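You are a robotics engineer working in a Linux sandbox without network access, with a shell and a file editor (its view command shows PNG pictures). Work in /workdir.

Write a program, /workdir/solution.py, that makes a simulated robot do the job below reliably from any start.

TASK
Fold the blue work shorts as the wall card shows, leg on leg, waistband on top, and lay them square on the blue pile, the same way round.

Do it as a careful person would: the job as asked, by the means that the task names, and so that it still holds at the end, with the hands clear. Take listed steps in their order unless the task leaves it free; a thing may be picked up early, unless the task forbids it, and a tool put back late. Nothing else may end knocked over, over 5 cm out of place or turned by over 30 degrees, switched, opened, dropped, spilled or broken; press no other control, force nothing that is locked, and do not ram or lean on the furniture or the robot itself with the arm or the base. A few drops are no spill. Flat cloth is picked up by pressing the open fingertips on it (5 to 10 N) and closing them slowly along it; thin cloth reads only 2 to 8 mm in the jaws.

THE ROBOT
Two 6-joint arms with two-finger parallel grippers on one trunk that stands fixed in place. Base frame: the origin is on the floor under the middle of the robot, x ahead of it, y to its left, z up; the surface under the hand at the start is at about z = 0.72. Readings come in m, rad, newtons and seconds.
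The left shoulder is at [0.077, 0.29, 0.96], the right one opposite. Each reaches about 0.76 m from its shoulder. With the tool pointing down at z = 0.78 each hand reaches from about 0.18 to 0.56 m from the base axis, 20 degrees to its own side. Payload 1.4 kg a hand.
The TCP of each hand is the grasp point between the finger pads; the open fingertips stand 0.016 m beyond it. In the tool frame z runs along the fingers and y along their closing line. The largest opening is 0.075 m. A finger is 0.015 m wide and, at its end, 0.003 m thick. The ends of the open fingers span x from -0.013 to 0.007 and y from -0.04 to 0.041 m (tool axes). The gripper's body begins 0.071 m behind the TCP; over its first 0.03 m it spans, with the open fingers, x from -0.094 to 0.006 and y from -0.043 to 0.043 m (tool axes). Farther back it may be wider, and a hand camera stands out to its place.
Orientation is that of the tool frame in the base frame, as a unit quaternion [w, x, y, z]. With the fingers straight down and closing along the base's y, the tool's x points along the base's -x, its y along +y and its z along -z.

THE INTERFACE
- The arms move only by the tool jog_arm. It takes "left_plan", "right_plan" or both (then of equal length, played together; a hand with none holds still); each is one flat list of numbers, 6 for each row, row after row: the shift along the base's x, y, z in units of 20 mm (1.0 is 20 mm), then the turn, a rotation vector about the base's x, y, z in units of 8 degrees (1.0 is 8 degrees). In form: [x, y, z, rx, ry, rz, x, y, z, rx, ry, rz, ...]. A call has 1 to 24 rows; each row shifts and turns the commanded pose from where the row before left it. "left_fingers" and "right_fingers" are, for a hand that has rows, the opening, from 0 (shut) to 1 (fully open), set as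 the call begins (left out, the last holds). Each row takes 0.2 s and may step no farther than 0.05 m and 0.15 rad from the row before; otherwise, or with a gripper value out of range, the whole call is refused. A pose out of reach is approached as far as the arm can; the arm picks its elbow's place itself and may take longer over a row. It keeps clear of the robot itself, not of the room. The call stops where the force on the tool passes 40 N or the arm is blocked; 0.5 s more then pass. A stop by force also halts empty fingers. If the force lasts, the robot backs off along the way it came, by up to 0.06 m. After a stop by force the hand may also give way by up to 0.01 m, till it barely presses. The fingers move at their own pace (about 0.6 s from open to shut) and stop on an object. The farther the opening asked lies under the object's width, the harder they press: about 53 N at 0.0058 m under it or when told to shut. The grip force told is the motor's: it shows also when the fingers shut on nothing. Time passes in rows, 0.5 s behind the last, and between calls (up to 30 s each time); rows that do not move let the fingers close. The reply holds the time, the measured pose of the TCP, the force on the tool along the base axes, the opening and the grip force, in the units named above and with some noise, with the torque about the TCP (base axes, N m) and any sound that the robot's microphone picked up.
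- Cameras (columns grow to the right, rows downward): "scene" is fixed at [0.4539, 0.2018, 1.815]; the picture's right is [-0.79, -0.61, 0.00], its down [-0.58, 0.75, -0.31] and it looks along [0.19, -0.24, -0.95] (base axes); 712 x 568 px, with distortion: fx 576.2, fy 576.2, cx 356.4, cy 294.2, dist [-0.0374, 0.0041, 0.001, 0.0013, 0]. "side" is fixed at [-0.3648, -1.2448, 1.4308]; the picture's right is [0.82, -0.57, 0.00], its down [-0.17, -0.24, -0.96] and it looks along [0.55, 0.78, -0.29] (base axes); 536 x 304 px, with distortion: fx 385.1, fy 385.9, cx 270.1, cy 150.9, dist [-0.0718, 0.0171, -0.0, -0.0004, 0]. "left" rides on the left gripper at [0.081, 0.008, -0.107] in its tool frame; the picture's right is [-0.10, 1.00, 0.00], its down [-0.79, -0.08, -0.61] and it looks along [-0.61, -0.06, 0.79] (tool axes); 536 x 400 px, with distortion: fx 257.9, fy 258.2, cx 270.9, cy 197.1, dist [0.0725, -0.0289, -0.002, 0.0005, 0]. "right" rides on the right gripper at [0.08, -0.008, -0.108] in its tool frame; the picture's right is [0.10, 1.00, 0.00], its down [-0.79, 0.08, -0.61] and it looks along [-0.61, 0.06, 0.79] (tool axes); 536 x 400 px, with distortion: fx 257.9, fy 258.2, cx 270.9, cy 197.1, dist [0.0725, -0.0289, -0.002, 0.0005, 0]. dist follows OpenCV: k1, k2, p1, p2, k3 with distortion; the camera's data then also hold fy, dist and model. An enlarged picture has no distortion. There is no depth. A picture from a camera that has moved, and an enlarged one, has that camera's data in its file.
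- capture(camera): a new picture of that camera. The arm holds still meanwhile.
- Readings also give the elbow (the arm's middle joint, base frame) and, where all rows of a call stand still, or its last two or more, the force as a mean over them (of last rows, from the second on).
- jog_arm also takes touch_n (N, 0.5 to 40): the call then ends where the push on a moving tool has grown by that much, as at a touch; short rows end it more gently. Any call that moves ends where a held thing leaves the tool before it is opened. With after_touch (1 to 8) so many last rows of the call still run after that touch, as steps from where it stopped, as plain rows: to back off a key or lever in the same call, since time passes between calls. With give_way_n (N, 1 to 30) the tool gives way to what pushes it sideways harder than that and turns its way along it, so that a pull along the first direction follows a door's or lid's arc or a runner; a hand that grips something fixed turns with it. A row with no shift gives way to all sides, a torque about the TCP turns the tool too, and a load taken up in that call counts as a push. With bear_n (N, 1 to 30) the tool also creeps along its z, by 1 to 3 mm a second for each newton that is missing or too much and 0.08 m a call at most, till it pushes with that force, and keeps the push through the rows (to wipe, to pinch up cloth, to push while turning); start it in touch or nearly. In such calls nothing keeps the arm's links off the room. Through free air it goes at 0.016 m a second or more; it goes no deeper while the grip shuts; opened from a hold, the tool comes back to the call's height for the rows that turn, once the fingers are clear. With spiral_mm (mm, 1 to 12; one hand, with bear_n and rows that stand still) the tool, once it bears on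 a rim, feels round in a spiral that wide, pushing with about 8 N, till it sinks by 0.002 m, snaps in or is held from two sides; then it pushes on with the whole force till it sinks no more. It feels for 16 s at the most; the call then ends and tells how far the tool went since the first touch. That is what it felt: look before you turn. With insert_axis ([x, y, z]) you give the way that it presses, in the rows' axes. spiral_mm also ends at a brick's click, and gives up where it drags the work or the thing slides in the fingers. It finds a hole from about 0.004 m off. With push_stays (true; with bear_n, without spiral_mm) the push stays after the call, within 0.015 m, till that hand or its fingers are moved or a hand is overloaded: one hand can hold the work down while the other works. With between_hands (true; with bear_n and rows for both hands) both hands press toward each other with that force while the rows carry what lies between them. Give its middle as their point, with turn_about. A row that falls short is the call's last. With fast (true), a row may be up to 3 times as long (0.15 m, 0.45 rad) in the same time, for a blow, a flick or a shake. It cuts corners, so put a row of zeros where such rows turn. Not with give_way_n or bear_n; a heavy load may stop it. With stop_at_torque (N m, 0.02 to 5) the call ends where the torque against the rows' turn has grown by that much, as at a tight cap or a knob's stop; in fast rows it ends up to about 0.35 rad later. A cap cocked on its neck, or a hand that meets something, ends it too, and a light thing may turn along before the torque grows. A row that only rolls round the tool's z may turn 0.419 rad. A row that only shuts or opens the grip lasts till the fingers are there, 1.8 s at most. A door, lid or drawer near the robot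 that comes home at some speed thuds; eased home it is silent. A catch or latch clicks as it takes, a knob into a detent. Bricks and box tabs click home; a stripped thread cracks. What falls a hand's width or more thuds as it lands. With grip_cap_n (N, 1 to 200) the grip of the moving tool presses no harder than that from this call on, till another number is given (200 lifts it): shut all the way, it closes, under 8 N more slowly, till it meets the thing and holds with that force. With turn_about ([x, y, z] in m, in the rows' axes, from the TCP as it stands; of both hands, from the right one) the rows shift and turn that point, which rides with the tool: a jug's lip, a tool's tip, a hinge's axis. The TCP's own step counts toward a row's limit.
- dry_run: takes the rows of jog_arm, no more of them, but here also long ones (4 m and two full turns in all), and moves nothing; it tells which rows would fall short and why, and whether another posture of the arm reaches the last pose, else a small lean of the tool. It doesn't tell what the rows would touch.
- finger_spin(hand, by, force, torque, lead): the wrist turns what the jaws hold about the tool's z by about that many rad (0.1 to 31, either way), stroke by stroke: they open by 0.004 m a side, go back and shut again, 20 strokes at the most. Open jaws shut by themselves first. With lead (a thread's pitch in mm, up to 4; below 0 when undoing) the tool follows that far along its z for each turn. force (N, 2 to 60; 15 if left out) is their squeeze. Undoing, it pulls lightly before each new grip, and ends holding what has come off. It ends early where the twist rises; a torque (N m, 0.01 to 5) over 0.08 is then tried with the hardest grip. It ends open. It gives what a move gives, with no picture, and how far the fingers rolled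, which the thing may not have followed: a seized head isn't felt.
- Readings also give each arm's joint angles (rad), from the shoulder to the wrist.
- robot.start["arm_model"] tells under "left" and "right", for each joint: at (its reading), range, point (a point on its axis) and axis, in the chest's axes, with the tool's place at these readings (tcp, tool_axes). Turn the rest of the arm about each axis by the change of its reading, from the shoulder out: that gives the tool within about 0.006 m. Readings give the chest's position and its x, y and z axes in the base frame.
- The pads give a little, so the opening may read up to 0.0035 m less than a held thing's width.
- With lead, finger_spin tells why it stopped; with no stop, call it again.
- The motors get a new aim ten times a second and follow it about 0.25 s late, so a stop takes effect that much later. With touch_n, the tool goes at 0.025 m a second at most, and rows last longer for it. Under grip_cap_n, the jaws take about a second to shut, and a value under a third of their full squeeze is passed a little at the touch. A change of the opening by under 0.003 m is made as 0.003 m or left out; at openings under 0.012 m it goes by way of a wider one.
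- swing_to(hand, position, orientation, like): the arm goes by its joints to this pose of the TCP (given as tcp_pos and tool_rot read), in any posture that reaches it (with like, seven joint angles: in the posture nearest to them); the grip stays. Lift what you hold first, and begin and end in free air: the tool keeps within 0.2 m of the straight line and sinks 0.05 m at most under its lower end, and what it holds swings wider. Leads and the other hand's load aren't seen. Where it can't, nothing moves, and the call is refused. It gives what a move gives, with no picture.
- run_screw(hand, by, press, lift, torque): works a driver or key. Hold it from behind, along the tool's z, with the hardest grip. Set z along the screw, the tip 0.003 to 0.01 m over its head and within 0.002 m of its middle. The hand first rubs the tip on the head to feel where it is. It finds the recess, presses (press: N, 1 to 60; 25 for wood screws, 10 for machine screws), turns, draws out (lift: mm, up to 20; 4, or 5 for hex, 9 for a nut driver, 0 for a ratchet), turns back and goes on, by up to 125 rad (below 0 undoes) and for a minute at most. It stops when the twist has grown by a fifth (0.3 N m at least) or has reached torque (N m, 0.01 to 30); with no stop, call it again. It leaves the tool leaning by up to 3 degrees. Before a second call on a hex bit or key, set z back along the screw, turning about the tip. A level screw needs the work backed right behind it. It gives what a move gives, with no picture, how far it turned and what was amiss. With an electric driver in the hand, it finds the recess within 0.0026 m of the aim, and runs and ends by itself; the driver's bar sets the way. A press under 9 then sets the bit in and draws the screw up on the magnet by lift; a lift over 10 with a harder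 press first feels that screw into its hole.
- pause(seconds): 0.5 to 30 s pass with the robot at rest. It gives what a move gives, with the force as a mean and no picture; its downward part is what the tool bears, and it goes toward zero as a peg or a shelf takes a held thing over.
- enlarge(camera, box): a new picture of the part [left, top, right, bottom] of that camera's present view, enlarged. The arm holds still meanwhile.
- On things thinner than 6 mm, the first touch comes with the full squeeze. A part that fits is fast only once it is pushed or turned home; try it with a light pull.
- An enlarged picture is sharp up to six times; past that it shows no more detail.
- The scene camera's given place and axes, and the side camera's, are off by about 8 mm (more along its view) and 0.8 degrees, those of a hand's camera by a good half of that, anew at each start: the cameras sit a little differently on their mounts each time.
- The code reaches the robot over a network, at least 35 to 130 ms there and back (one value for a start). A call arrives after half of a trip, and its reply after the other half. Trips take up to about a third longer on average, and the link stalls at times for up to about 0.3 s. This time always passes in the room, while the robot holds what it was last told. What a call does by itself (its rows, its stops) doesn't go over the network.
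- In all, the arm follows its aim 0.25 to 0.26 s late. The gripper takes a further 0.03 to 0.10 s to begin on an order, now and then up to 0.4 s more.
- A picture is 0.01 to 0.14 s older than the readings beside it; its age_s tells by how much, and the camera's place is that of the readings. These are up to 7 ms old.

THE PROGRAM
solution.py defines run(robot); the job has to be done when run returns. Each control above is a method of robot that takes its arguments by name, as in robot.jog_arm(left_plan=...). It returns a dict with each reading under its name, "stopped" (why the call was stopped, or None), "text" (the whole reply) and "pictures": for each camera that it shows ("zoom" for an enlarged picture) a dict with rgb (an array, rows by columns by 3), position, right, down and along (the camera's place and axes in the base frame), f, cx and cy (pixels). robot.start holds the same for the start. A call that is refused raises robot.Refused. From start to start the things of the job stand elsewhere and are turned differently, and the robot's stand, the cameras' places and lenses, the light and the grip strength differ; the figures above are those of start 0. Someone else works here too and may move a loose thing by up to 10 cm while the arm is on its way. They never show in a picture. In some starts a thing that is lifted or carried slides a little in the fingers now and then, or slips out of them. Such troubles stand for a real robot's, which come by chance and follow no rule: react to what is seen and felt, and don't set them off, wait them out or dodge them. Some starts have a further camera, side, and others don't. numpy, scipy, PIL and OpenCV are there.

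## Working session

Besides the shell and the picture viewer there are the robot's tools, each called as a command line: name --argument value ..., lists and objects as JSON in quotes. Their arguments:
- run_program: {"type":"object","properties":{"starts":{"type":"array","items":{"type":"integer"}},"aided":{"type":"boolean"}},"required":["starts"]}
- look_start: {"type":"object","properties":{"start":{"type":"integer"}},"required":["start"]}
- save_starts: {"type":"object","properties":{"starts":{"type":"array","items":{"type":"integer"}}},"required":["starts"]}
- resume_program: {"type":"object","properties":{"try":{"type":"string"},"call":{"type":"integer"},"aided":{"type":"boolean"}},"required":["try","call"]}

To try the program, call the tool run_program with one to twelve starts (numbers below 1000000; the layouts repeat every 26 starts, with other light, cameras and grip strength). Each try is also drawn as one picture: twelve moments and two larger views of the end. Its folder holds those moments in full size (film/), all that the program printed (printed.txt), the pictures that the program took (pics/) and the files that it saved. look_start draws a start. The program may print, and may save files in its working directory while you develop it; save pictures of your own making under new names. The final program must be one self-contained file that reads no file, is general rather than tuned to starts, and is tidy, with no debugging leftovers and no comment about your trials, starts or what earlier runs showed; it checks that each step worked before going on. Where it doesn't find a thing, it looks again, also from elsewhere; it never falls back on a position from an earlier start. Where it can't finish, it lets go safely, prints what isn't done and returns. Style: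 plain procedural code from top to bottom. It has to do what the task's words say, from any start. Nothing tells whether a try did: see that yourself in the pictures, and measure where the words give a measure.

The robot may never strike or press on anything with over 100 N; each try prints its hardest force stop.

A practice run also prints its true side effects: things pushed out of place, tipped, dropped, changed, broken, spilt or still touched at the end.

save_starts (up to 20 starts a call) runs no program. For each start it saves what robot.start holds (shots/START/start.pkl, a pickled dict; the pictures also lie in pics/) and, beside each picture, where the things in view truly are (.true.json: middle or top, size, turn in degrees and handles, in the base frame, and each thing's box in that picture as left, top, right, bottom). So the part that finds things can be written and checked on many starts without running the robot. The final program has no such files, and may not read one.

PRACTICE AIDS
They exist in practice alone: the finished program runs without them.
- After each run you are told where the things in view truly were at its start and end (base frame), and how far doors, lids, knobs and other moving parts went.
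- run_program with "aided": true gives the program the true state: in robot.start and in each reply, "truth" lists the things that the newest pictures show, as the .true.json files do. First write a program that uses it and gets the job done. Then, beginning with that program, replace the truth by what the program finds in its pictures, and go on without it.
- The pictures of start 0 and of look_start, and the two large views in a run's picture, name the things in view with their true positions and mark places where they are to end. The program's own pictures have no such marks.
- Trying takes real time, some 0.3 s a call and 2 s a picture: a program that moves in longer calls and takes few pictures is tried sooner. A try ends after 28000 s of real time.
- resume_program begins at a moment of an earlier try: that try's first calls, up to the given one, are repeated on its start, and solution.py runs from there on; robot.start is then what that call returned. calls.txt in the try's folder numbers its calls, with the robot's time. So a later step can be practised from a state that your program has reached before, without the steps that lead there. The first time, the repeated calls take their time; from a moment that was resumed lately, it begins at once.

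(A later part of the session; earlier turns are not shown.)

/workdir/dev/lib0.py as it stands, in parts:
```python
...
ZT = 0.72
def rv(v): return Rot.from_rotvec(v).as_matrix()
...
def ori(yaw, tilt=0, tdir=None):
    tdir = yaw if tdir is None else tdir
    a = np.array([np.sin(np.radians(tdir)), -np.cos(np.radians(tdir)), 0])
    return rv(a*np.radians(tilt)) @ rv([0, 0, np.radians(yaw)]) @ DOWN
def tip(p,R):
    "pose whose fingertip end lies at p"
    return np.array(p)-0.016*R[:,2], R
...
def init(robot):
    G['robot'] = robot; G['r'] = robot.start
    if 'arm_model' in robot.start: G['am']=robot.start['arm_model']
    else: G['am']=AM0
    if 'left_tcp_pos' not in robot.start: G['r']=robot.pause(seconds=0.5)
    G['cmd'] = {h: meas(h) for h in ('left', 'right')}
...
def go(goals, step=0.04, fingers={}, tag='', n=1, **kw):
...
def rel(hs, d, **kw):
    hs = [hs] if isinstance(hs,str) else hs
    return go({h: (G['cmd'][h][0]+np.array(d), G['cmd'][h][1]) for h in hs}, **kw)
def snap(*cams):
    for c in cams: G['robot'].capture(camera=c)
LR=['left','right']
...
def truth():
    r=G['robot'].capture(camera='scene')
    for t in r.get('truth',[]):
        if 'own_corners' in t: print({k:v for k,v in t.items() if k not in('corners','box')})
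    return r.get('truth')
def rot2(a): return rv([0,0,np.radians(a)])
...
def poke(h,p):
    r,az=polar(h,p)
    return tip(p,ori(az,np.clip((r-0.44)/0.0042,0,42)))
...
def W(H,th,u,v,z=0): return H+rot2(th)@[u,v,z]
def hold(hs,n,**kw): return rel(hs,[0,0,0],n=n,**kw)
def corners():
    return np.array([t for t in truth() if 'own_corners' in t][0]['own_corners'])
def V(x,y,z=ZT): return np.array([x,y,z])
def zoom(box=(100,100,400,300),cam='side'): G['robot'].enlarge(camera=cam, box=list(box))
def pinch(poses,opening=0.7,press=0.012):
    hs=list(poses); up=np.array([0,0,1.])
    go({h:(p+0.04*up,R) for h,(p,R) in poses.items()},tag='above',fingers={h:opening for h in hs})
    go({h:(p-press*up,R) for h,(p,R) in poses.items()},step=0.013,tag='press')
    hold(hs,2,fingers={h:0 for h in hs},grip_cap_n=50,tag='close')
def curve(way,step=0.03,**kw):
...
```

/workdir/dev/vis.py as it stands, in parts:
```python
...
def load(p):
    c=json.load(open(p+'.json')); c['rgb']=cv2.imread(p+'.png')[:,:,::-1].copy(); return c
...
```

```bash
cd /workdir; for f in dev/e4.py dev/e5.py dev/e6.py dev/e7.py dev/e8.py dev/vis.py dev/orth.py dev/sheet.py; do echo "=== $f"; cat $f; done
```

```text
=== dev/e4.py
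def run(robot):
    init(robot)
    K=V(0.46,-0.04); P=V(0.27,-0.08)
    at=lambda a,z: poke('right',K+rot2(a)@(P-K)+[0,0,z])
    go({'left':poke('left',V(0.40,0.18,ZT+0.04)),'right':at(0,0.05)},tag='above')
    go({'left':poke('left',V(0.40,0.18,ZT-0.012)),'right':at(0,-0.012)},tag='press',step=0.013)
    path({'right':[at(a,-0.012) for a in np.linspace(0,42,7)[1:]]},tag='leg')
    rel(LR,[0,0,0.09],tag='up')
    c=corners(); B,B2,A2,A=c
    e=(A2-A); e[2]=0; e/=np.linalg.norm(e); u=np.array([-e[1],e[0],0]); yaw=np.degrees(np.arctan2(e[1],e[0]))
    gA=A+0.010*e-0.025*u; gB=B+0.012*e+0.025*u; gA[2]=gB[2]=ZT
    gB[0]=max(gB[0],0.185)
    pinch({'left':tip(gA,ori(yaw-90)),'right':tip(gB,ori(yaw+90))})
    snap('left','right')
    rel(LR,[0.005,0,0.05],tag='lift')
    snap('left','right','scene')
=== dev/e5.py
def dry(h,poses):
    rows=[]; p0,R0=G['cmd'][h]
    for p,R in poses:
        rows += list((p-p0)/0.02) + list(np.degrees(Rot.from_matrix(R@R0.T).as_rotvec())/8); p0,R0=p,R
    return G['robot'].dry_run(**{h+'_plan':[float(x) for x in rows]})['text']
def run(robot):
    init(robot)
    for yaw,tilt,td in ((90,0,0),(90,20,180),(45,25,225),(0,25,180),(0,0,0)):
        print(yaw,tilt,dry('right',[tip(V(x,-0.2),ori(yaw,tilt,td)) for x in np.arange(0.32,0.11,-0.01)])[:330])
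    pinch({'left':tip(V(0.481,0.195),ori(-92)),'right':tip(V(0.463,-0.205),ori(88))},opening=1,press=0.014)
    snap('left','right')
    def both(x,zl,zr,tilt,**kw):
        go({'left':tip(V(x+0.009,0.195,ZT+zl),ori(-92,tilt,0)),'right':tip(V(x-0.009,-0.205,ZT+zr),ori(88,tilt,0))},step=0.03,tag='both',**kw)
    both(0.475,0.15,0.15,15)
    both(0.56,0.27,0.29,45)
    snap('scene'); zoom()
    both(0.58,0.24,0.26,45)
    both(0.42,0.13,0.13,30)
    snap('scene')
    both(0.30,0.025,0.025,20)
    snap('scene','left','right')
    hold(LR,3,fingers={'left':0.6,'right':0.6})
    rel(LR,[0,0,0.1])
    go(PARK,tag='park')
    truth()
=== dev/e6.py
def run(robot):
    init(robot)
    go({'right':tip(V(0.30,-0.19,ZT+0.07),ori(80))},tag='turn')
    go({'right':tip(V(0.22,-0.19,ZT+0.03),ori(85,5,180))},tag='above')
    go({'right':tip(V(0.22,-0.19,ZT-0.010),ori(85,5,180))},tag='press',step=0.014)
    go({'right':tip(V(0.35,-0.175,ZT-0.010),ori(85,5,180))},tag='push',step=0.025)
    rel('right',[0,0,0.06])
    c=corners(); B,B2,A2,A=c
    gA=A+[0.008,-0.022,0]; gB=B+[0.010,0.025,0]; gA[2]=gB[2]=ZT
    if gB[0]<0.21: return
    go({'left':tip(gA+[0,0,0.06],ori(-92))})
    pinch({'left':tip(gA,ori(-92)),'right':tip(gB,ori(90))},opening=0.7)
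    snap('left','right')
    rel(LR,[0.005,0,0.05],tag='lift')
    snap('left','right')
=== dev/e7.py
def run(robot):
    init(robot)
    def P(xa,za,la,xb,zb,lb,ya=0.215,yb=-0.205):
        return {'left':tip(V(xa,ya,ZT+za),ori(-90,la,0)),'right':tip(V(xb,yb,ZT+zb),ori(90,lb,0))}
    curve([P(0.29,0.08,0,0.25,0.16,0),P(0.23,0.15,0,0.23,0.27,15),P(0.22,0.20,5,0.21,0.33,30)],tag='slide')
    c=corners(); zoom(); snap('left','right')
    B,B2,A2,A=c
    e=B2-A2; e[2]=0; th=np.degrees(np.arctan2(e[1],e[0]))+75.9+90
    print('th',th)
    u=rot2(th)@[1,0,0]; v=rot2(th)@[0,1,0]
    a=A2+0.034*v-0.022*u; b=B2+0.036*v+0.025*u
    print(a,b)
    def Q(s,za,zb,la,lb):
        pa=a+v*s*0.162; pb=b+v*s*0.281; pa[2]=ZT+za; pb[2]=ZT+zb
        return {'left':tip(pa,ori(th-180,la,0)),'right':tip(pb,ori(th,lb,0))}
    curve([Q(1,0.16,0.28,5,25),Q(0.5,0.10,0.17,0,20),Q(0.15,0.045,0.06,0,15),Q(0,0.012,0.012,0,15)],tag='fold')
    snap('left','right'); truth()
    hold(LR,1,fingers={'left':0.7,'right':0.7},tag='open')
    snap('left','right')
    rel(LR,[0.0,0,0.07],step=0.02)
    go(PARK,tag='park')
    truth()
=== dev/e8.py
def run(robot):
    init(robot)
    B,A=V(0.275,-0.24),V(0.286,0.243)
    D=0.020
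    gA=A+[D-0.0225-0.004,-0.028,0]; gB=B+[D-0.0225-0.004,0.035,0]
    go({'left':tip(gA+[0,0,0.06],ori(-92))})
    pinch({'left':tip(gA,ori(-92)),'right':tip(gB,ori(90))},opening=0.6,press=0.010)
    snap('left','right')
    def P(xa,za,la,xb,zb,lb,sb):
        dy=np.sqrt(0.440**2-(za-zb)**2-(xa-xb)**2)
        return {'left':tip(V(xa,0.225,ZT+za),ori(-90,la,0)),'right':tip(V(xb,0.225-dy,ZT+zb),rv([0,-np.radians(lb),0])@ori(90,sb))}
    curve([P(0.29,0.03,-10,0.28,0.04,-10,0),P(0.29,0.10,-20,0.27,0.18,-20,15)],tag='slide')
    snap('left','right')
    curve([P(0.24,0.16,-15,0.24,0.27,-5,30),P(0.22,0.21,-5,0.21,0.34,5,40)],tag='slide')
    c=corners(); snap('left','right')
    B,B2,A2,A=c
    e=B2-A2; e[2]=0; th=np.degrees(np.arctan2(e[1],e[0]))+75.9+90
    print('th',th)
    u=rot2(th)@[1,0,0]; v=rot2(th)@[0,1,0]
    a=A2+(D-0.005)*v-0.026*u; b=B2+(D-0.003)*v+0.030*u
    def Q(s,za,zb,la,lb,sb):
        pa=a+v*s*0.176; pb=b+v*s*0.295; pa[2]=ZT+za; pb[2]=ZT+zb
        return {'left':tip(pa,ori(th-180,la,0)),'right':tip(pb,rv([0,-np.radians(lb),0])@ori(th,sb))}
    curve([Q(1,0.17,0.29,-15,0,30),Q(0.5,0.11,0.18,-20,10,15)],tag='fold')
    snap('left','right')
    curve([Q(0.15,0.045,0.06,-25,15,5),Q(0,0.010,0.010,-25,18,0)],tag='fold')
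    snap('left','right')
    hold(LR,1,fingers={'left':0.7,'right':0.7},tag='open')
    rel(LR,[0.01,0,0.07],step=0.02)
    go(PARK,tag='park')
    truth()
=== dev/vis.py
import numpy as np, cv2, json, pickle
def load(p):
    c=json.load(open(p+'.json')); c['rgb']=cv2.imread(p+'.png')[:,:,::-1].copy(); return c
def proj(c,P):
    P=np.asarray(P,float)-np.array(c['position'])
    d=P@np.array(c['along']); x=P@np.array(c['right'])/d; y=P@np.array(c['down'])/d
    r2=x*x+y*y
    if 'dist' in c:
        k1,k2,p1,p2,k3=c['dist']; g=1+k1*r2+k2*r2*r2+k3*r2**3
        x,y=x*g+2*p1*x*y+p2*(r2+2*x*x), y*g+p1*(r2+2*y*y)+2*p2*x*y
    u=c['f']*x+c['cx']; v=c.get('fy',c['f'])*y+c['cy']
    bad=(d<=0.01)|(r2>2.2)
    return np.where(bad,-1e3,u),np.where(bad,-1e3,v)
def ortho(c,z=0.722,x=(0.0,0.95),y=(-0.6,0.9),res=0.002,grid=True,gain=1.4):
    xs=np.arange(x[1],x[0],-res); ys=np.arange(y[1],y[0],-res)
    X,Y=np.meshgrid(xs,ys,indexing='ij')
    u,v=proj(c,np.stack([X,Y,np.full_like(X,z)],-1))
    o=cv2.remap(np.ascontiguousarray(c['rgb'][:,:,::-1]),u.astype('f4'),v.astype('f4'),cv2.INTER_LINEAR)
    o=np.clip(o*gain,0,255).astype('u1')
    if grid:
        for gx in np.arange(np.ceil(x[0]*10)/10,x[1],0.1):
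            for gy in np.arange(np.ceil(y[0]*10)/10,y[1],0.1):
                cv2.circle(o,(int(round((y[1]-gy)/res)),int(round((x[1]-gx)/res))),1,(0,255,255) if abs(gy)>1e-6 and abs(gx-0.5)>1e-6 else (0,0,255),-1)
    return o
=== dev/orth.py
import sys,glob; sys.path.insert(0,'/workdir/dev')
from vis import *
# orth.py run n1,n2 [res] [x0 x1 y0 y1] [z]
run=glob.glob(f'/workdir/runs/{int(sys.argv[1]):03d}_*')[0]
res=float(sys.argv[3]) if len(sys.argv)>3 else 0.002
b=list(map(float,sys.argv[4:8])) if len(sys.argv)>7 else [0.1,0.85,-0.45,0.75]
z=float(sys.argv[8]) if len(sys.argv)>8 else 0.724
ims=[]
for n in sys.argv[2].split(','):
    f=glob.glob(f'{run}/pics/{int(n):03d}_*.png'); f=[x for x in f if 'scene' in x] or f
    o=ortho(load(f[0][:-4]),z=z,x=b[:2],y=b[2:],res=res,gain=1.7); cv2.putText(o,n,(3,14),0,0.5,(0,255,255),1); ims.append(o)
c=max(1,min(len(ims),1850//ims[0].shape[1]))
while len(ims)%c: ims.append(ims[0]*0)
cv2.imwrite('/workdir/out/b.png',np.vstack([np.hstack(ims[j:j+c]) for j in range(0,len(ims),c)]))
=== dev/sheet.py
import sys,glob,cv2,numpy as np,os
# usage: sheet.py run pattern[,pattern] cols width [from] [to]
run=glob.glob(f'/workdir/runs/{int(sys.argv[1]):03d}_*')[0]
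pats=sys.argv[2].split(','); cols=int(sys.argv[3]); w=int(sys.argv[4])
lo=int(sys.argv[5]) if len(sys.argv)>5 else 1; hi=int(sys.argv[6]) if len(sys.argv)>6 else 9999
fs=[f for f in sorted(glob.glob(run+'/pics/*.png')) if any(p in os.path.basename(f) for p in pats) and lo<=int(os.path.basename(f).split('_')[0])<=hi]
h=int(w*0.76); ims=[]
for f in fs:
    im=cv2.imread(f); s=min(w/im.shape[1],h/im.shape[0]); im=cv2.resize(im,None,fx=s,fy=s,interpolation=cv2.INTER_AREA)
    im=(255*(im/255.)**0.75).astype('u1')
    o=np.zeros((h,w,3),'u1'); o[:im.shape[0],:im.shape[1]]=im[:h,:w]; cv2.putText(o,os.path.basename(f)[:-4],(3,14),0,0.5,(0,255,255),1); ims.append(o)
while len(ims)%cols: ims.append(np.zeros((h,w,3),'u1'))
cv2.imwrite('/workdir/out/a.png',np.vstack([np.hstack(ims[j:j+cols]) for j in range(0,len(ims),cols)]))
```

```bash
cd /workdir; ls runs/012_start8/pics | grep png | tail -20; cat runs/012_start8/calls.txt | cut -c1-160; python dev/orth.py 12 53 0.001 0.15 0.8 -0.35 0.75
```

```text
032_left.png
033_right.png
035_left.png
036_right.png
039_scene.png
040_left.png
041_right.png
043_left.png
044_right.png
047_left.png
048_right.png
053_scene.png
1 2.5 s jog_arm
2 4.1 s jog_arm
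3 7.1 s jog_arm
4 7.2 s capture
5 10.2 s jog_arm
6 10.2 s capture
7 11.2 s jog_arm
8 14.6 s jog_arm
9 17.2 s jog_arm
10 18.8 s jog_arm
11 20.7 s jog_arm
12 21.9 s jog_arm
13 21.9 s capture
14 24.1 s jog_arm
15 25.3 s jog_arm
16 26.4 s jog_arm
17 28.2 s jog_arm
18 29.2 s jog_arm
19 31.8 s jog_arm
20 33.0 s jog_arm
21 34.4 s jog_arm
22 36.5 s jog_arm
23 36.6 s capture
24 36.7 s capture
25 38.6 s jog_arm
26 38.7 s capture
27 38.8 s capture
28 40.8 s jog_arm
29 40.8 s capture
30 40.9 s capture
31 41.0 s capture
32 44.4 s jog_arm
33 44.5 s capture
34 44.5 s capture
35 47.0 s jog_arm
36 47.0 s capture
37 47.1 s capture
38 49.1 s jog_arm
39 50.1 s jog_arm
40 53.6 s jog_arm
41 53.7 s capture
```

View /workdir/out/b.png

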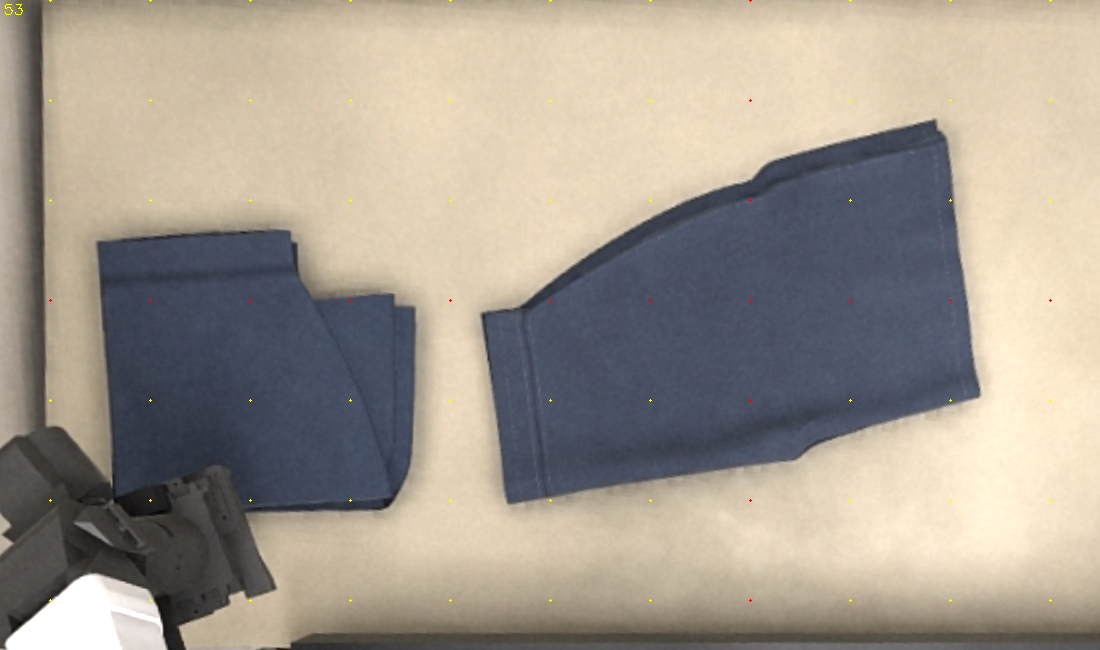

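View /workdir/out/card.png

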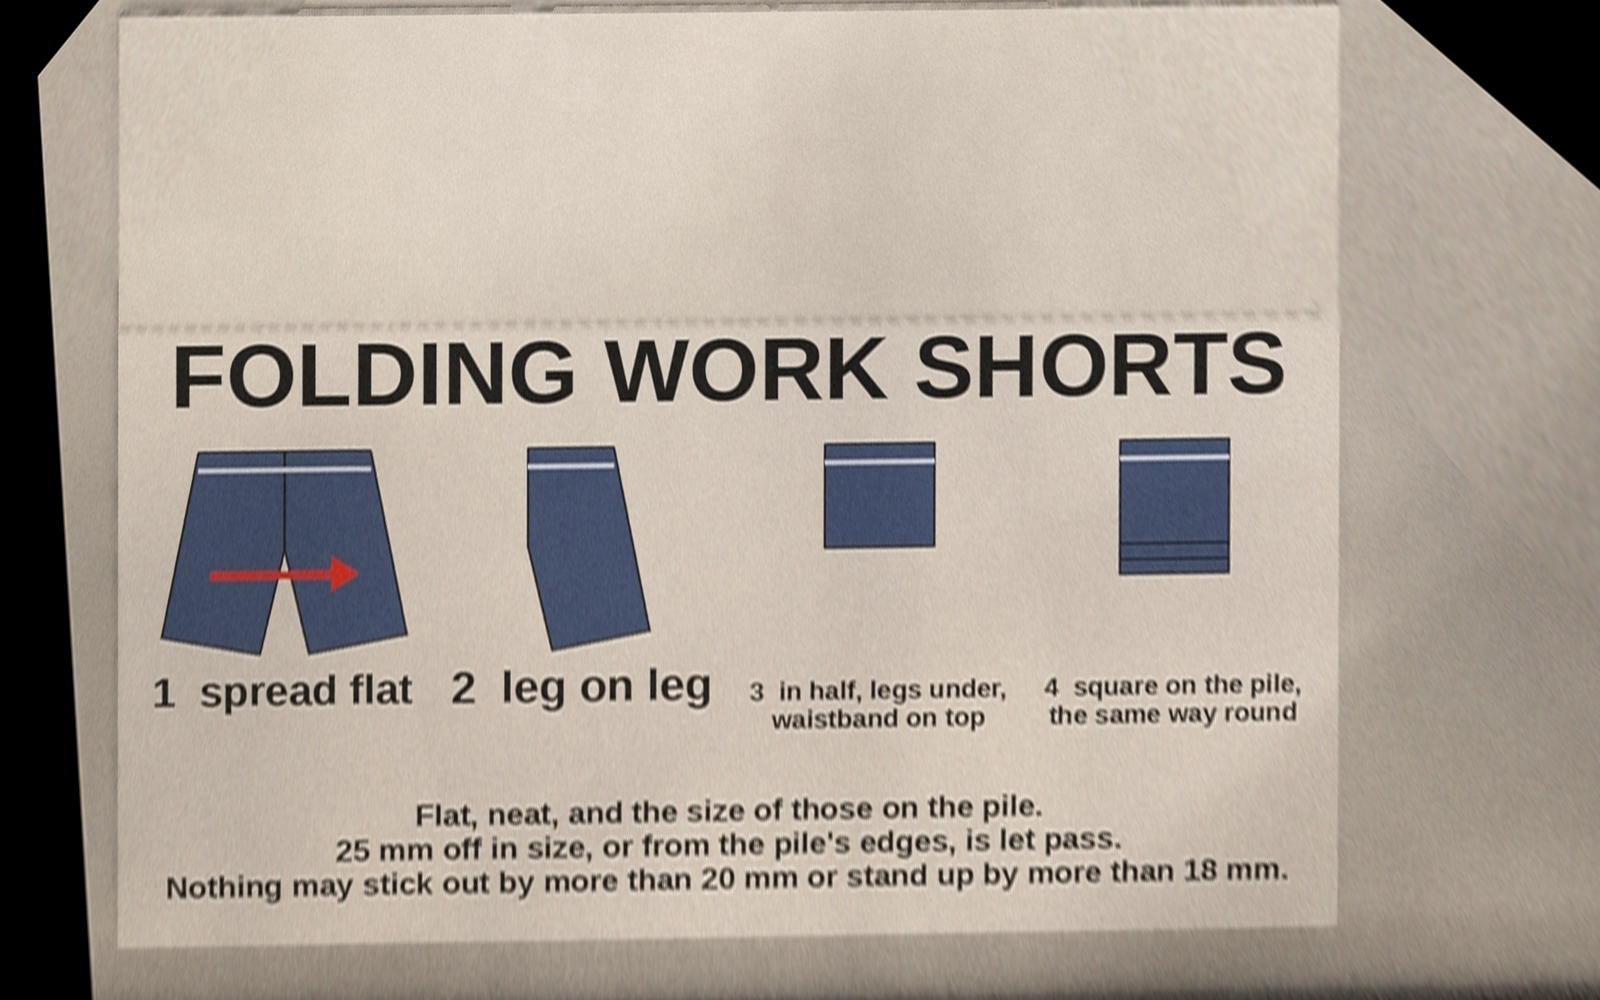

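View /workdir/start0/pics/000_scene.png

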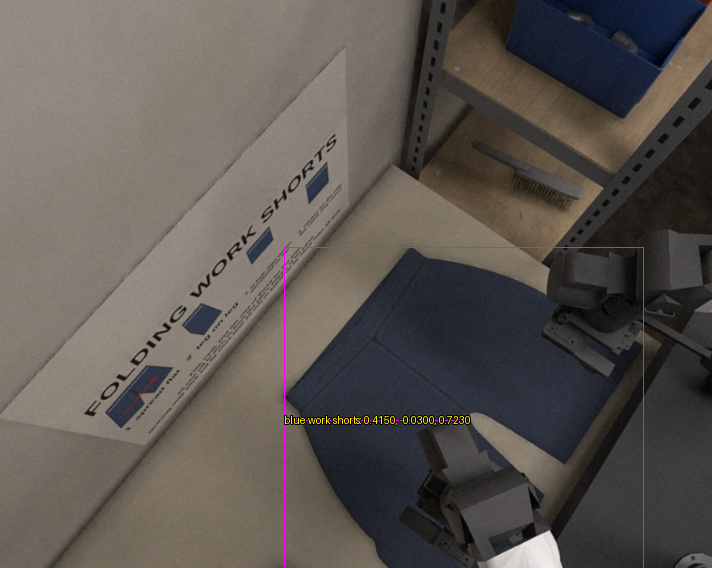

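```bash
cd /workdir; cat > dev/lay.py <<'E'
import json,glob,numpy as np
for s in range(26):
    ts={}
    for f in glob.glob(f'shots/{s}/pics/*.true.json'):
        d=json.load(open(f))
        for t in (d if isinstance(d,list) else d.get('things',d)):
            ts[t['name']]=t
    if not ts: continue
    if s==8: print(json.dumps(ts)[:3000])
    out=[]
    for n,t in ts.items():
        if 'shorts' in n or 'pile' in n: out.append((n[-12:],t.get('middle') or t.get('top'),t.get('turn') or t.get('turn_deg') or t.get('yaw')))
    print(s,out)
E
python dev/lay.py; tail -5 runs/012_start8/printed.txt
```

```text
0 [(' work shorts', None, None)]
1 [(' work shorts', None, None)]
2 [(' work shorts', None, None)]
3 [(' work shorts', None, None), (' work shorts', None, -99.0)]
4 [(' work shorts', None, None), (' work shorts', None, -89.0)]
5 [(' work shorts', None, None)]
6 [(' work shorts', None, None)]
7 [(' work shorts', None, None)]
{"blue work shorts": {"name": "blue work shorts", "centre": [0.447, -0.024, 0.723], "corners": [[0.208, -0.34, 0.726], [0.688, -0.223, 0.727], [0.689, 0.169, 0.731], [0.211, 0.294, 0.726]], "top_z": 0.738, "own_corners": [[0.211, 0.294, 0.726], [0.208, -0.34, 0.726], [0.688, -0.223, 0.727], [0.689, 0.169, 0.731]], "lies_open": 1.0, "neck": [0.689, -0.025, 0.722], "box": [-9, -11, 415, 253]}}
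8 [(' work shorts', None, None)]
9 [(' work shorts', None, None)]
10 [(' work shorts', None, None)]
11 [(' work shorts', None, None), (' work shorts', None, -84.0)]
12 [(' work shorts', None, None), (' work shorts', None, -103.0)]
13 [(' work shorts', None, None)]
14 [(' work shorts', None, None)]
15 [(' work shorts', None, None), (' work shorts', None, -92.0)]
16 [(' work shorts', None, None), (' work shorts', None, -90.0)]
17 [(' work shorts', None, None), (' work shorts', None, -91.0)]
18 [(' work shorts', None, None)]
19 [(' work shorts', None, None), (' work shorts', None, -87.0)]
         t=50.1 r p=[ 0.634 -0.142  0.764] e=[-14.  -1. -51.] r=[ 0.  1. -0.] F=[-0.3, -0.2, 0.0] w=0.0525
   !! unreachable park left 0 [0.46  0.269 0.828] 0.035 [ 0.143  1.151  0.748  1.536  1.488 -1.157]
park     t=53.6 l p=[0.213 0.448 0.941] e=[ -7.  -2. -59.] r=[ 1. -0. -0.] F=[2.1, 1.8, 0.4] w=0.0522
park     t=53.6 r p=[ 0.187 -0.364  0.948] e=[-13.  -4. -52.] r=[ 0. -0. -0.] F=[3.1, 0.0, 1.6] w=0.0525
{'name': 'blue work shorts', 'centre': [0.451, 0.038, 0.726], 'top_z': 0.748, 'own_corners': [[0.642, -0.177, 0.732], [0.663, -0.169, 0.722], [0.474, 0.285, 0.724], [0.472, 0.276, 0.739]], 'lies_open': 0.51, 'neck': [0.283, 0.256, 0.732]}
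```

```bash
cd /workdir; cat > dev/lay.py <<'E'
import json,glob,numpy as np
for s in range(26):
    ts=[]
    for f in glob.glob(f'shots/{s}/pics/*.true.json'):
        d=json.load(open(f))
        ts+=(d if isinstance(d,list) else d.get('things',d))
    if not ts: continue
    out={}
    for t in ts:
        t={k:v for k,v in t.items() if k in('name','centre','middle','top','yaw','turn','turn_deg','size')}
        if 'shorts' in t['name'] or 'pile' in t['name']: out[json.dumps(t)]=1
    print(s,*out)
E
python dev/lay.py | sed 's/"//g; s/name: //g; s/blue work shorts//g'; ls runs/012_start8 runs/012_start8/pics | head -30; cat runs/012_start8/pics/053_scene*.json | head -c 2500
```

```text
0 {, centre: [0.415, -0.03, 0.723]}
1 {, centre: [0.457, -0.032, 0.723]}
2 {, centre: [0.459, -0.123, 0.723]}
3 {, centre: [0.477, 0.014, 0.723]} {folded , centre: [0.489, 0.534, 0.744], size: [0.317, 0.278, 0.016], yaw: -99.0}
4 {, centre: [0.503, 0.071, 0.723]} {folded , centre: [0.471, 0.628, 0.744], size: [0.317, 0.278, 0.016], yaw: -86.0} {folded , centre: [0.452, 0.627, 0.728], size: [0.317, 0.278, 0.016], yaw: -89.0}
5 {, centre: [0.548, 0.026, 0.723]}
6 {, centre: [0.464, -0.032, 0.723]}
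7 {, centre: [0.461, 0.01, 0.723]}
8 {, centre: [0.447, -0.024, 0.723]}
9 {, centre: [0.496, 0.024, 0.723]}
10 {, centre: [0.441, -0.037, 0.723]}
11 {, centre: [0.421, 0.045, 0.723]} {folded , centre: [0.394, 0.563, 0.744], size: [0.317, 0.278, 0.016], yaw: -82.0} {folded , centre: [0.376, 0.564, 0.728], size: [0.317, 0.278, 0.016], yaw: -84.0}
12 {, centre: [0.421, -0.055, 0.723]} {folded , centre: [0.412, 0.443, 0.744], size: [0.317, 0.278, 0.016], yaw: -100.0} {folded , centre: [0.397, 0.454, 0.728], size: [0.317, 0.278, 0.016], yaw: -103.0}
13 {, centre: [0.462, -0.086, 0.723]}
14 {, centre: [0.455, -0.021, 0.723]}
15 {, centre: [0.507, -0.14, 0.723]} {folded , centre: [0.392, 0.414, 0.744], size: [0.317, 0.278, 0.016], yaw: -89.0} {folded , centre: [0.372, 0.411, 0.728], size: [0.317, 0.278, 0.016], yaw: -92.0}
16 {, centre: [0.455, 0.017, 0.723]} {folded , centre: [0.36, 0.553, 0.744], size: [0.317, 0.278, 0.016], yaw: -87.0} {folded , centre: [0.341, 0.552, 0.728], size: [0.317, 0.278, 0.016], yaw: -90.0}
17 {, centre: [0.471, -0.055, 0.723]} {folded , centre: [0.441, 0.457, 0.744], size: [0.317, 0.278, 0.016], yaw: -91.0}
18 {, centre: [0.441, -0.081, 0.723]}
19 {, centre: [0.434, 0.077, 0.723]} {folded , centre: [0.406, 0.598, 0.744], size: [0.317, 0.278, 0.016], yaw: -85.0} {folded , centre: [0.387, 0.597, 0.728], size: [0.317, 0.278, 0.016], yaw: -87.0}
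runs/012_start8:
calls.txt
film
film.png
pics
printed.txt
solution.py

runs/012_start8/pics:
032_left.json
032_left.png
033_right.json
033_right.png
035_left.json
035_left.png
036_right.json
036_right.png
039_scene.json
039_scene.png
040_left.json
040_left.png
041_right.json
041_right.png
043_left.json
043_left.png
044_right.json
044_right.png
047_left.json
047_left.png
048_right.json
{"position": [0.2974, 0.119, 1.8012], "right": [-0.0805, -0.9968, 0.0], "down": [-0.9566, 0.0773, -0.2811], "along": [0.2802, -0.0226, -0.9597], "f": 490.1, "cx": 356.4, "cy": 294.2, "fy": 490.1, "dist": [-0.0374, 0.0041, 0.001, 0.0013, 0], "model": "radial", "age_s": 0.041}
```

```bash
cd /workdir; cat >> dev/lib0.py <<'E'
def sframe():
    "strip frame from the lower half's corners"
    B,B2,A2,A=corners()
    e=B2-A2; th=np.degrees(np.arctan2(e[1],e[0]))+75.9+90
    th=(th+180)%360-180
    H=A2-rot2(th)@[0.479,-0.196,0]; H[2]=ZT
    print('frame',H,th)
    return H,th
def lean(R,a,d=0):
    "swing the fingers toward azimuth d by a degrees"
    return rv(np.radians(a)*np.array([np.sin(np.radians(d)),-np.cos(np.radians(d)),0]))@R
E
cat > dev/e9.py <<'E'
def run(robot):
    init(robot)
    H,th=sframe()
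    M0=W(H,th,0.2,-0.14); M1=V(0.42,0.03); T=15
    def at(s,z):
        M=M0+(M1-M0)*s; a=th+(T-th)*s
        return {'left':poke('left',M+rot2(a)@[0.17,0.04,z]),'right':poke('right',M+rot2(a)@[-0.13,-0.03,z])}
    go(at(0,0.05),tag='above',fingers={'left':0,'right':0})
    go(at(0,-0.006),tag='press',step=0.014)
    curve([at(s,-0.006) for s in np.linspace(0,1,12)[1:]],tag='turn')
    rel(LR,[0,0,0.06])
    go({'left':tip(V(0.33,0.30,0.85),ori(-30)),'right':tip(V(0.33,-0.25,0.85),ori(50))},tag='aside',fingers={'left':1,'right':1})
    H,th=sframe()
    def P(M,a,z,l,w=0.107):
        return {'left':tip(M+rot2(a)@[0,w,z],lean(ori(a-90),l,a)),'right':tip(M+rot2(a)@[0,-w,z],lean(ori(a+90),l,a))}
    M=W(H,th,0.2,-0.142)
    go(P(M,th,0.09,0),tag='over')
    pinch(P(M,th,0,0),opening=1,press=0.010)
    snap('left','right')
    curve([P(M,th,0.12,10),P(V(0.47,0.06),5,0.23,30),P(V(0.54,0.08),0,0.31,45)],tag='lift')
    snap('scene'); zoom()
    curve([P(V(0.56,0.08),0,0.29,50),P(V(0.44,0.08),0,0.14,45)],tag='lay')
    snap('scene'); zoom()
    curve([P(V(0.34,0.08),0,0.02,40)],tag='lay')
    snap('scene','left','right')
    hold(LR,1,fingers={'left':0.6,'right':0.6},tag='open')
    curve([P(V(0.29,0.08),0,0.05,25),P(V(0.28,0.08),0,0.12,10)],tag='away')
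    snap('left','right')
    go({'left':tip(V(0.25,0.40,0.95),ori(0)),'right':tip(V(0.28,-0.25,0.9),ori(50))},tag='aside')
    truth()
E
cat dev/lib0.py dev/e9.py > solution.py
```

```text
(no output)
```

resume_program --try "012_start8" --call 41 --aided true

```text
start 8: the program ran to its end; ended at 85 s after 29 calls; force stops 1, the hardest at 46 N; side effects: none; picture: runs/013_start8/film.png
truly, at the start (base frame, m): blue work shorts middle [0.447, -0.024, 0.723], its own corners (two of the hem, then the upper outer ends) [[0.211, 0.294, 0.726], [0.208, -0.34, 0.726], [0.688, -0.223, 0.727], [0.689, 0.169, 0.731]], the middle of its top edge [0.689, -0.025, 0.722], 100% lying open
truly, at the end (base frame, m): blue work shorts middle [0.343, 0.115, 0.732], its own corners (two of the hem, then the upper outer ends) [[0.271, -0.057, 0.735], [0.269, -0.081, 0.722], [0.533, 0.081, 0.725], [0.517, 0.08, 0.741]], the middle of its top edge [0.5, 0.267, 0.739], 31% lying open; folded blue work shorts middle [0.419, 0.497, 0.744], turned -86.0 degrees; folded blue work shorts middle [0.4, 0.496, 0.728], turned -89.0 degrees
truly, parts that move: door lever turns from 0 (shut) to 40 (open) degrees: -0 at the start, -0 to -0 on the way, -0 at the end
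 5.] r=[-0.  0. -0.] F=[3.2, 1.9, 0.5] w=0.0749
press    t=69.2 l p=[0.386 0.115 0.74 ] e=[ 1. -2. 14.] r=[-1. -1.  0.] F=[-0.8, 0.8, 5.7] w=0.0749
press    t=69.2 r p=[ 0.476 -0.074  0.743] e=[ 2.  4. 17.] r=[-0.  0. -0.] F=[-0.2, -0.1, 4.7] w=0.0749
close    t=72.1 l p=[0.387 0.115 0.74 ] e=[ 3. -1. 14.] r=[-0. -1.  0.] F=[-2.7, 0.5, 5.5] w=0.0067
close    t=72.1 r p=[ 0.483 -0.071  0.744] e=[ 8.  7. 18.] r=[ 0. -2. -0.] F=[1.1, 1.4, 5.7] w=0.0064
lift     t=74.1 l p=[0.393 0.122 0.873] e=[-136.  -64. -168.] r=[-7. 31. 20.] F=[1.8, -2.6, -1.1] w=0.0067
lift     t=74.1 r p=[ 0.47  -0.075  0.858] e=[ -59.  -48. -183.] r=[-7. 35. 23.] F=[-2.7, -1.5, -1.1] w=0.0061
lay      t=75.8 l p=[0.35  0.119 0.775] e=[-78. -68. -96.] r=[-8. 28. 20.] F=[1.1, -1.1, 1.8] w=0.0067
lay      t=75.8 r p=[ 0.43  -0.075  0.77 ] e=[   1.  -48. -101.] r=[-7. 32. 22.] F=[-3.5, -2.9, 0.7] w=0.0061
lay      t=77.6 l p=[0.33  0.111 0.733] e=[  0. -76. -19.] r=[-5. 10. 19.] F=[-1.4, 0.8, 34.9] w=0.0067
lay      t=77.6 r p=[ 0.413 -0.062  0.745] e=[ 84. -36.  -7.] r=[-7. 18. 20.] F=[-4.6, -4.5, 26.0] w=0.0064
   >> ['the left forearm leant on something, up to 7 N']
open     t=78.6 l p=[0.348 0.116 0.749] e=[ 18. -72.  -3.] r=[-4.  4. 19.] F=[-0.7, 0.0, 4.2] w=0.0365
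open     t=78.6 r p=[ 0.428 -0.06   0.754] e=[ 99. -33.   2.] r=[-7. 14. 20.] F=[3.6, 2.4, 1.1] w=0.0451
   >> ['the left forearm leant on something, up to 13 N', 'stops so far: 1, the hardest at 46 N', 'stopped in row 1 (left hand): the force on the tool passed its limit at 46 N (the readings are from after the stop) (forearm on the other arm); the commanded pose is now the measured one']
away     t=81.0 l p=[0.24  0.2   0.837] e=[-37.  13. -19.] r=[ 4.  8. -2.] F=[-7.8, 1.6, -2.8] w=0.0154
away     t=81.0 r p=[ 0.284 -0.036  0.844] e=[  7.  -9. -12.] r=[ 2.  2. -3.] F=[7.2, -2.6, -1.1] w=0.0454
   >> ['the left forearm leant on something, up to 15 N', 'stops so far: 1, the hardest at 46 N']
aside    t=84.4 l p=[0.237 0.397 0.953] e=[-13.  -4. -13.] r=[-4. -0. -1.] F=[0.5, 0.9, 0.8] w=0.0154
aside    t=84.4 r p=[ 0.264 -0.254  0.905] e=[-16.  -4. -11.] r=[3. 2. 1.] F=[-3.2, -0.4, -1.8] w=0.0454
   >> ['the left forearm leant on something, up to 12 N', 'stops so far: 1, the hardest at 46 N']
{'name': 'blue work shorts', 'centre': [0.343, 0.115, 0.732], 'top_z': 0.762, 'own_corners': [[0.271, -0.057, 0.735], [0.269, -0.081, 0.722], [0.533, 0.081, 0.725], [0.517, 0.08, 0.741]], 'lies_open': 0.31, 'neck': [0.5, 0.267, 0.739]}
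```

```bash
cd /workdir; cat runs/013_start8/printed.txt | cut -c1-220 | head -40; ls runs/013_start8/pics | grep png; cat runs/013_start8/calls.txt | tail -30
```

```text
{'name': 'blue work shorts', 'centre': [0.451, 0.038, 0.726], 'top_z': 0.748, 'own_corners': [[0.642, -0.177, 0.732], [0.663, -0.169, 0.722], [0.474, 0.285, 0.724], [0.472, 0.276, 0.739]], 'lies_open': 0.51, 'neck': [0.2
frame [ 0.351 -0.218  0.72 ] 98.50194041256606
above    t=56.6 l p=[0.393 0.164 0.79 ] e=[-2.  1.  4.] r=[ 0. -0.  1.] F=[-3.7, 2.4, 0.4] w=0.0
above    t=56.6 r p=[ 0.505 -0.122  0.787] e=[-1.  2.  1.] r=[ 1.  0. -0.] F=[-7.2, -3.8, -0.1] w=0.0
press    t=58.1 l p=[0.397 0.162 0.739] e=[ 1. -1.  9.] r=[-0. -1.  0.] F=[-0.5, -0.5, 5.5] w=0.0
press    t=58.1 r p=[ 0.508 -0.122  0.74 ] e=[ 2.  2. 10.] r=[ 1. -0. -0.] F=[-0.2, 0.4, 4.7] w=0.0
turn     t=60.9 l p=[0.569 0.121 0.74 ] e=[ 2.  6. 12.] r=[ 1. -0.  1.] F=[-4.0, 2.4, 3.3] w=0.0
turn     t=60.9 r p=[ 0.312 -0.034  0.742] e=[10. -2. 12.] r=[ 0. -2. -0.] F=[-1.4, -5.3, 5.7] w=0.0
         t=61.9 l p=[0.565 0.118 0.784] e=[-3.  3. -5.] r=[0. 0. 0.] F=[-1.7, 0.8, -0.8] w=0.0
         t=61.9 r p=[ 0.302 -0.034  0.788] e=[-0. -1. -2.] r=[-0.  0.  0.] F=[0.3, -0.1, -1.1] w=0.0
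aside    t=64.1 l p=[0.331 0.298 0.866] e=[ 1. -2. -0.] r=[-0. -0.  0.] F=[2.5, -0.6, 0.3] w=0.0749
aside    t=64.1 r p=[ 0.332 -0.248  0.866] e=[ 2.  2. -0.] r=[ 0.  0. -0.] F=[1.2, 0.1, -1.0] w=0.0749
{'name': 'blue work shorts', 'centre': [0.461, 0.04, 0.726], 'top_z': 0.747, 'own_corners': [[0.31, -0.199, 0.733], [0.325, -0.22, 0.722], [0.705, 0.088, 0.724], [0.697, 0.086, 0.737]], 'lies_open': 0.5, 'neck': [0.62, 0
frame [0.188 0.064 0.72 ] 24.92567671351938
over     t=66.5 l p=[0.382 0.118 0.828] e=[-2.  2.  2.] r=[-0. -0.  1.] F=[-4.1, 1.8, 0.7] w=0.0749
over     t=66.5 r p=[ 0.474 -0.078  0.828] e=[-0. -0.  2.] r=[-0.  1. -1.] F=[-7.2, -3.7, -0.6] w=0.0749
above    t=67.5 l p=[0.385 0.116 0.78 ] e=[ 0. -1.  4.] r=[-0. -1.  1.] F=[-1.8, 1.0, 1.5] w=0.0749
above    t=67.5 r p=[ 0.475 -0.074  0.781] e=[0. 3. 5.] r=[-0.  0. -0.] F=[3.2, 1.9, 0.5] w=0.0749
press    t=69.2 l p=[0.386 0.115 0.74 ] e=[ 1. -2. 14.] r=[-1. -1.  0.] F=[-0.8, 0.8, 5.7] w=0.0749
press    t=69.2 r p=[ 0.476 -0.074  0.743] e=[ 2.  4. 17.] r=[-0.  0. -0.] F=[-0.2, -0.1, 4.7] w=0.0749
close    t=72.1 l p=[0.387 0.115 0.74 ] e=[ 3. -1. 14.] r=[-0. -1.  0.] F=[-2.7, 0.5, 5.5] w=0.0067
close    t=72.1 r p=[ 0.483 -0.071  0.744] e=[ 8.  7. 18.] r=[ 0. -2. -0.] F=[1.1, 1.4, 5.7] w=0.0064
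lift     t=74.1 l p=[0.393 0.122 0.873] e=[-136.  -64. -168.] r=[-7. 31. 20.] F=[1.8, -2.6, -1.1] w=0.0067
lift     t=74.1 r p=[ 0.47  -0.075  0.858] e=[ -59.  -48. -183.] r=[-7. 35. 23.] F=[-2.7, -1.5, -1.1] w=0.0061
lay      t=75.8 l p=[0.35  0.119 0.775] e=[-78. -68. -96.] r=[-8. 28. 20.] F=[1.1, -1.1, 1.8] w=0.0067
lay      t=75.8 r p=[ 0.43  -0.075  0.77 ] e=[   1.  -48. -101.] r=[-7. 32. 22.] F=[-3.5, -2.9, 0.7] w=0.0061
lay      t=77.6 l p=[0.33  0.111 0.733] e=[  0. -76. -19.] r=[-5. 10. 19.] F=[-1.4, 0.8, 34.9] w=0.0067
lay      t=77.6 r p=[ 0.413 -0.062  0.745] e=[ 84. -36.  -7.] r=[-7. 18. 20.] F=[-4.6, -4.5, 26.0] w=0.0064
   >> ['the left forearm leant on something, up to 7 N']
open     t=78.6 l p=[0.348 0.116 0.749] e=[ 18. -72.  -3.] r=[-4.  4. 19.] F=[-0.7, 0.0, 4.2] w=0.0365
open     t=78.6 r p=[ 0.428 -0.06   0.754] e=[ 99. -33.   2.] r=[-7. 14. 20.] F=[3.6, 2.4, 1.1] w=0.0451
   >> ['the left forearm leant on something, up to 13 N', 'stops so far: 1, the hardest at 46 N', 'stopped in row 1 (left hand): the force on the tool passed its limit at 46 N (the readings are from after the stop) (fore
away     t=81.0 l p=[0.24  0.2   0.837] e=[-37.  13. -19.] r=[ 4.  8. -2.] F=[-7.8, 1.6, -2.8] w=0.0154
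away     t=81.0 r p=[ 0.284 -0.036  0.844] e=[  7.  -9. -12.] r=[ 2.  2. -3.] F=[7.2, -2.6, -1.1] w=0.0454
   >> ['the left forearm leant on something, up to 15 N', 'stops so far: 1, the hardest at 46 N']
aside    t=84.4 l p=[0.237 0.397 0.953] e=[-13.  -4. -13.] r=[-4. -0. -1.] F=[0.5, 0.9, 0.8] w=0.0154
aside    t=84.4 r p=[ 0.264 -0.254  0.905] e=[-16.  -4. -11.] r=[3. 2. 1.] F=[-3.2, -0.4, -1.8] w=0.0454
   >> ['the left forearm leant on something, up to 12 N', 'stops so far: 1, the hardest at 46 N']
{'name': 'blue work shorts', 'centre': [0.343, 0.115, 0.732], 'top_z': 0.762, 'own_corners': [[0.271, -0.057, 0.735], [0.269, -0.081, 0.722], [0.533, 0.081, 0.725], [0.517, 0.08, 0.741]], 'lies_open': 0.31, 'neck': [0.5,
055_scene.png
056_scene.png
063_scene.png
069_left.png
070_right.png
072_scene.png
073_zoom.png
075_scene.png
076_zoom.png
078_scene.png
079_left.png
080_right.png
083_left.png
084_right.png
087_scene.png
41 53.7 s capture
42 53.8 s capture
43 56.6 s jog_arm
44 58.1 s jog_arm
45 60.9 s jog_arm
46 61.9 s jog_arm
47 64.1 s jog_arm
48 64.1 s capture
49 66.5 s jog_arm
50 67.5 s jog_arm
51 69.2 s jog_arm
52 72.1 s jog_arm
53 72.2 s capture
54 72.3 s capture
55 74.1 s jog_arm
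56 74.2 s capture
57 74.2 s enlarge
58 75.8 s jog_arm
59 75.9 s capture
60 76.0 s enlarge
61 77.6 s jog_arm
62 77.7 s capture
63 77.8 s capture
64 77.8 s capture
65 78.6 s jog_arm
66 81.0 s jog_arm
67 81.1 s capture
68 81.1 s capture
69 84.4 s jog_arm
70 84.5 s capture
```

View /workdir/runs/013_start8/film.png

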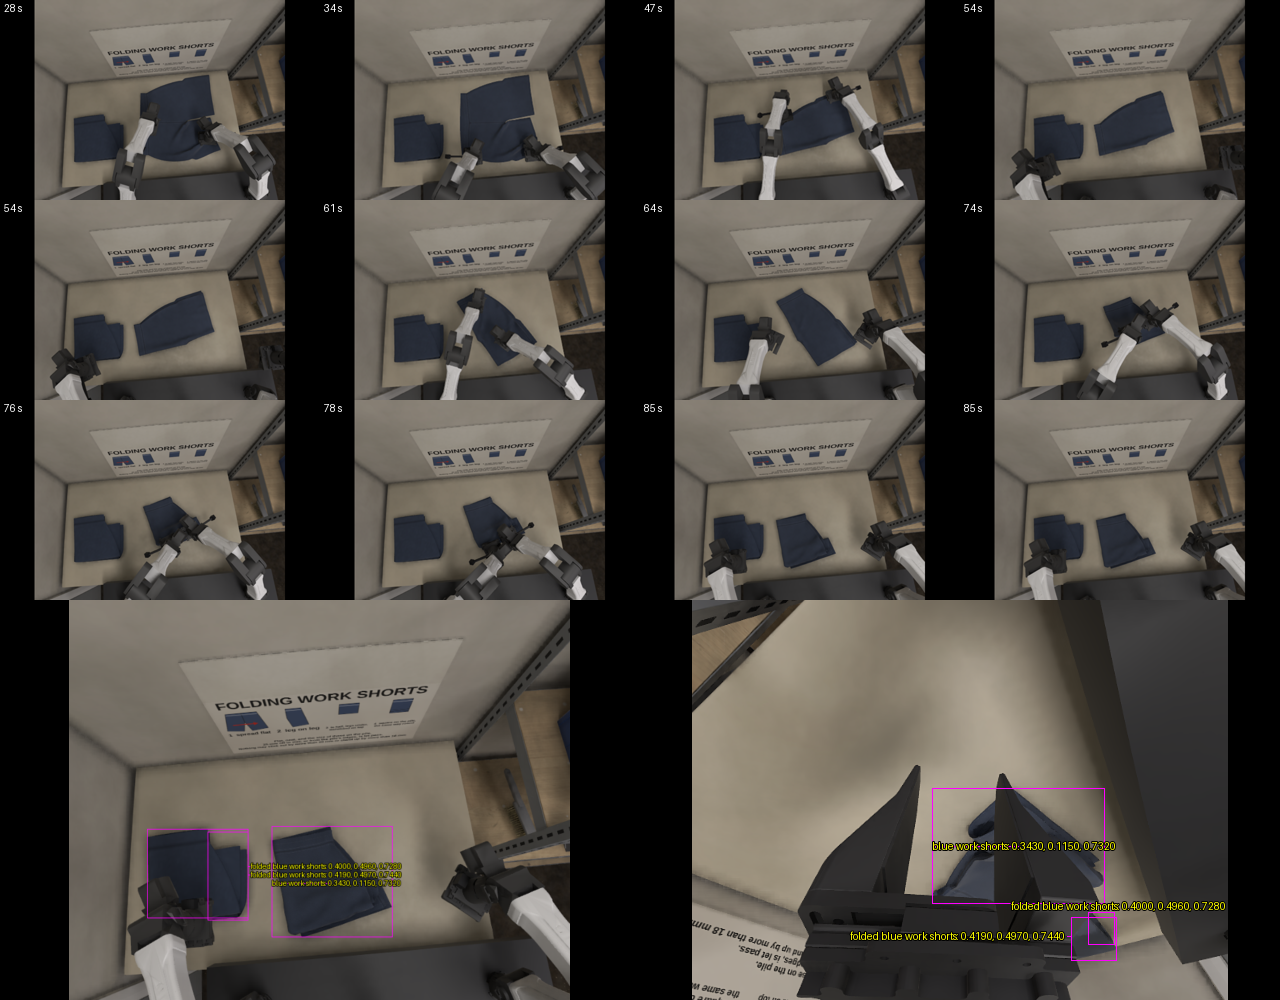

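```bash
cd /workdir; python dev/sheet.py 13 left,right,zoom,scene 4 460 69 87; python dev/orth.py 13 63,87 0.001 0.1 0.8 -0.3 0.6
```

```text
(no output)
```

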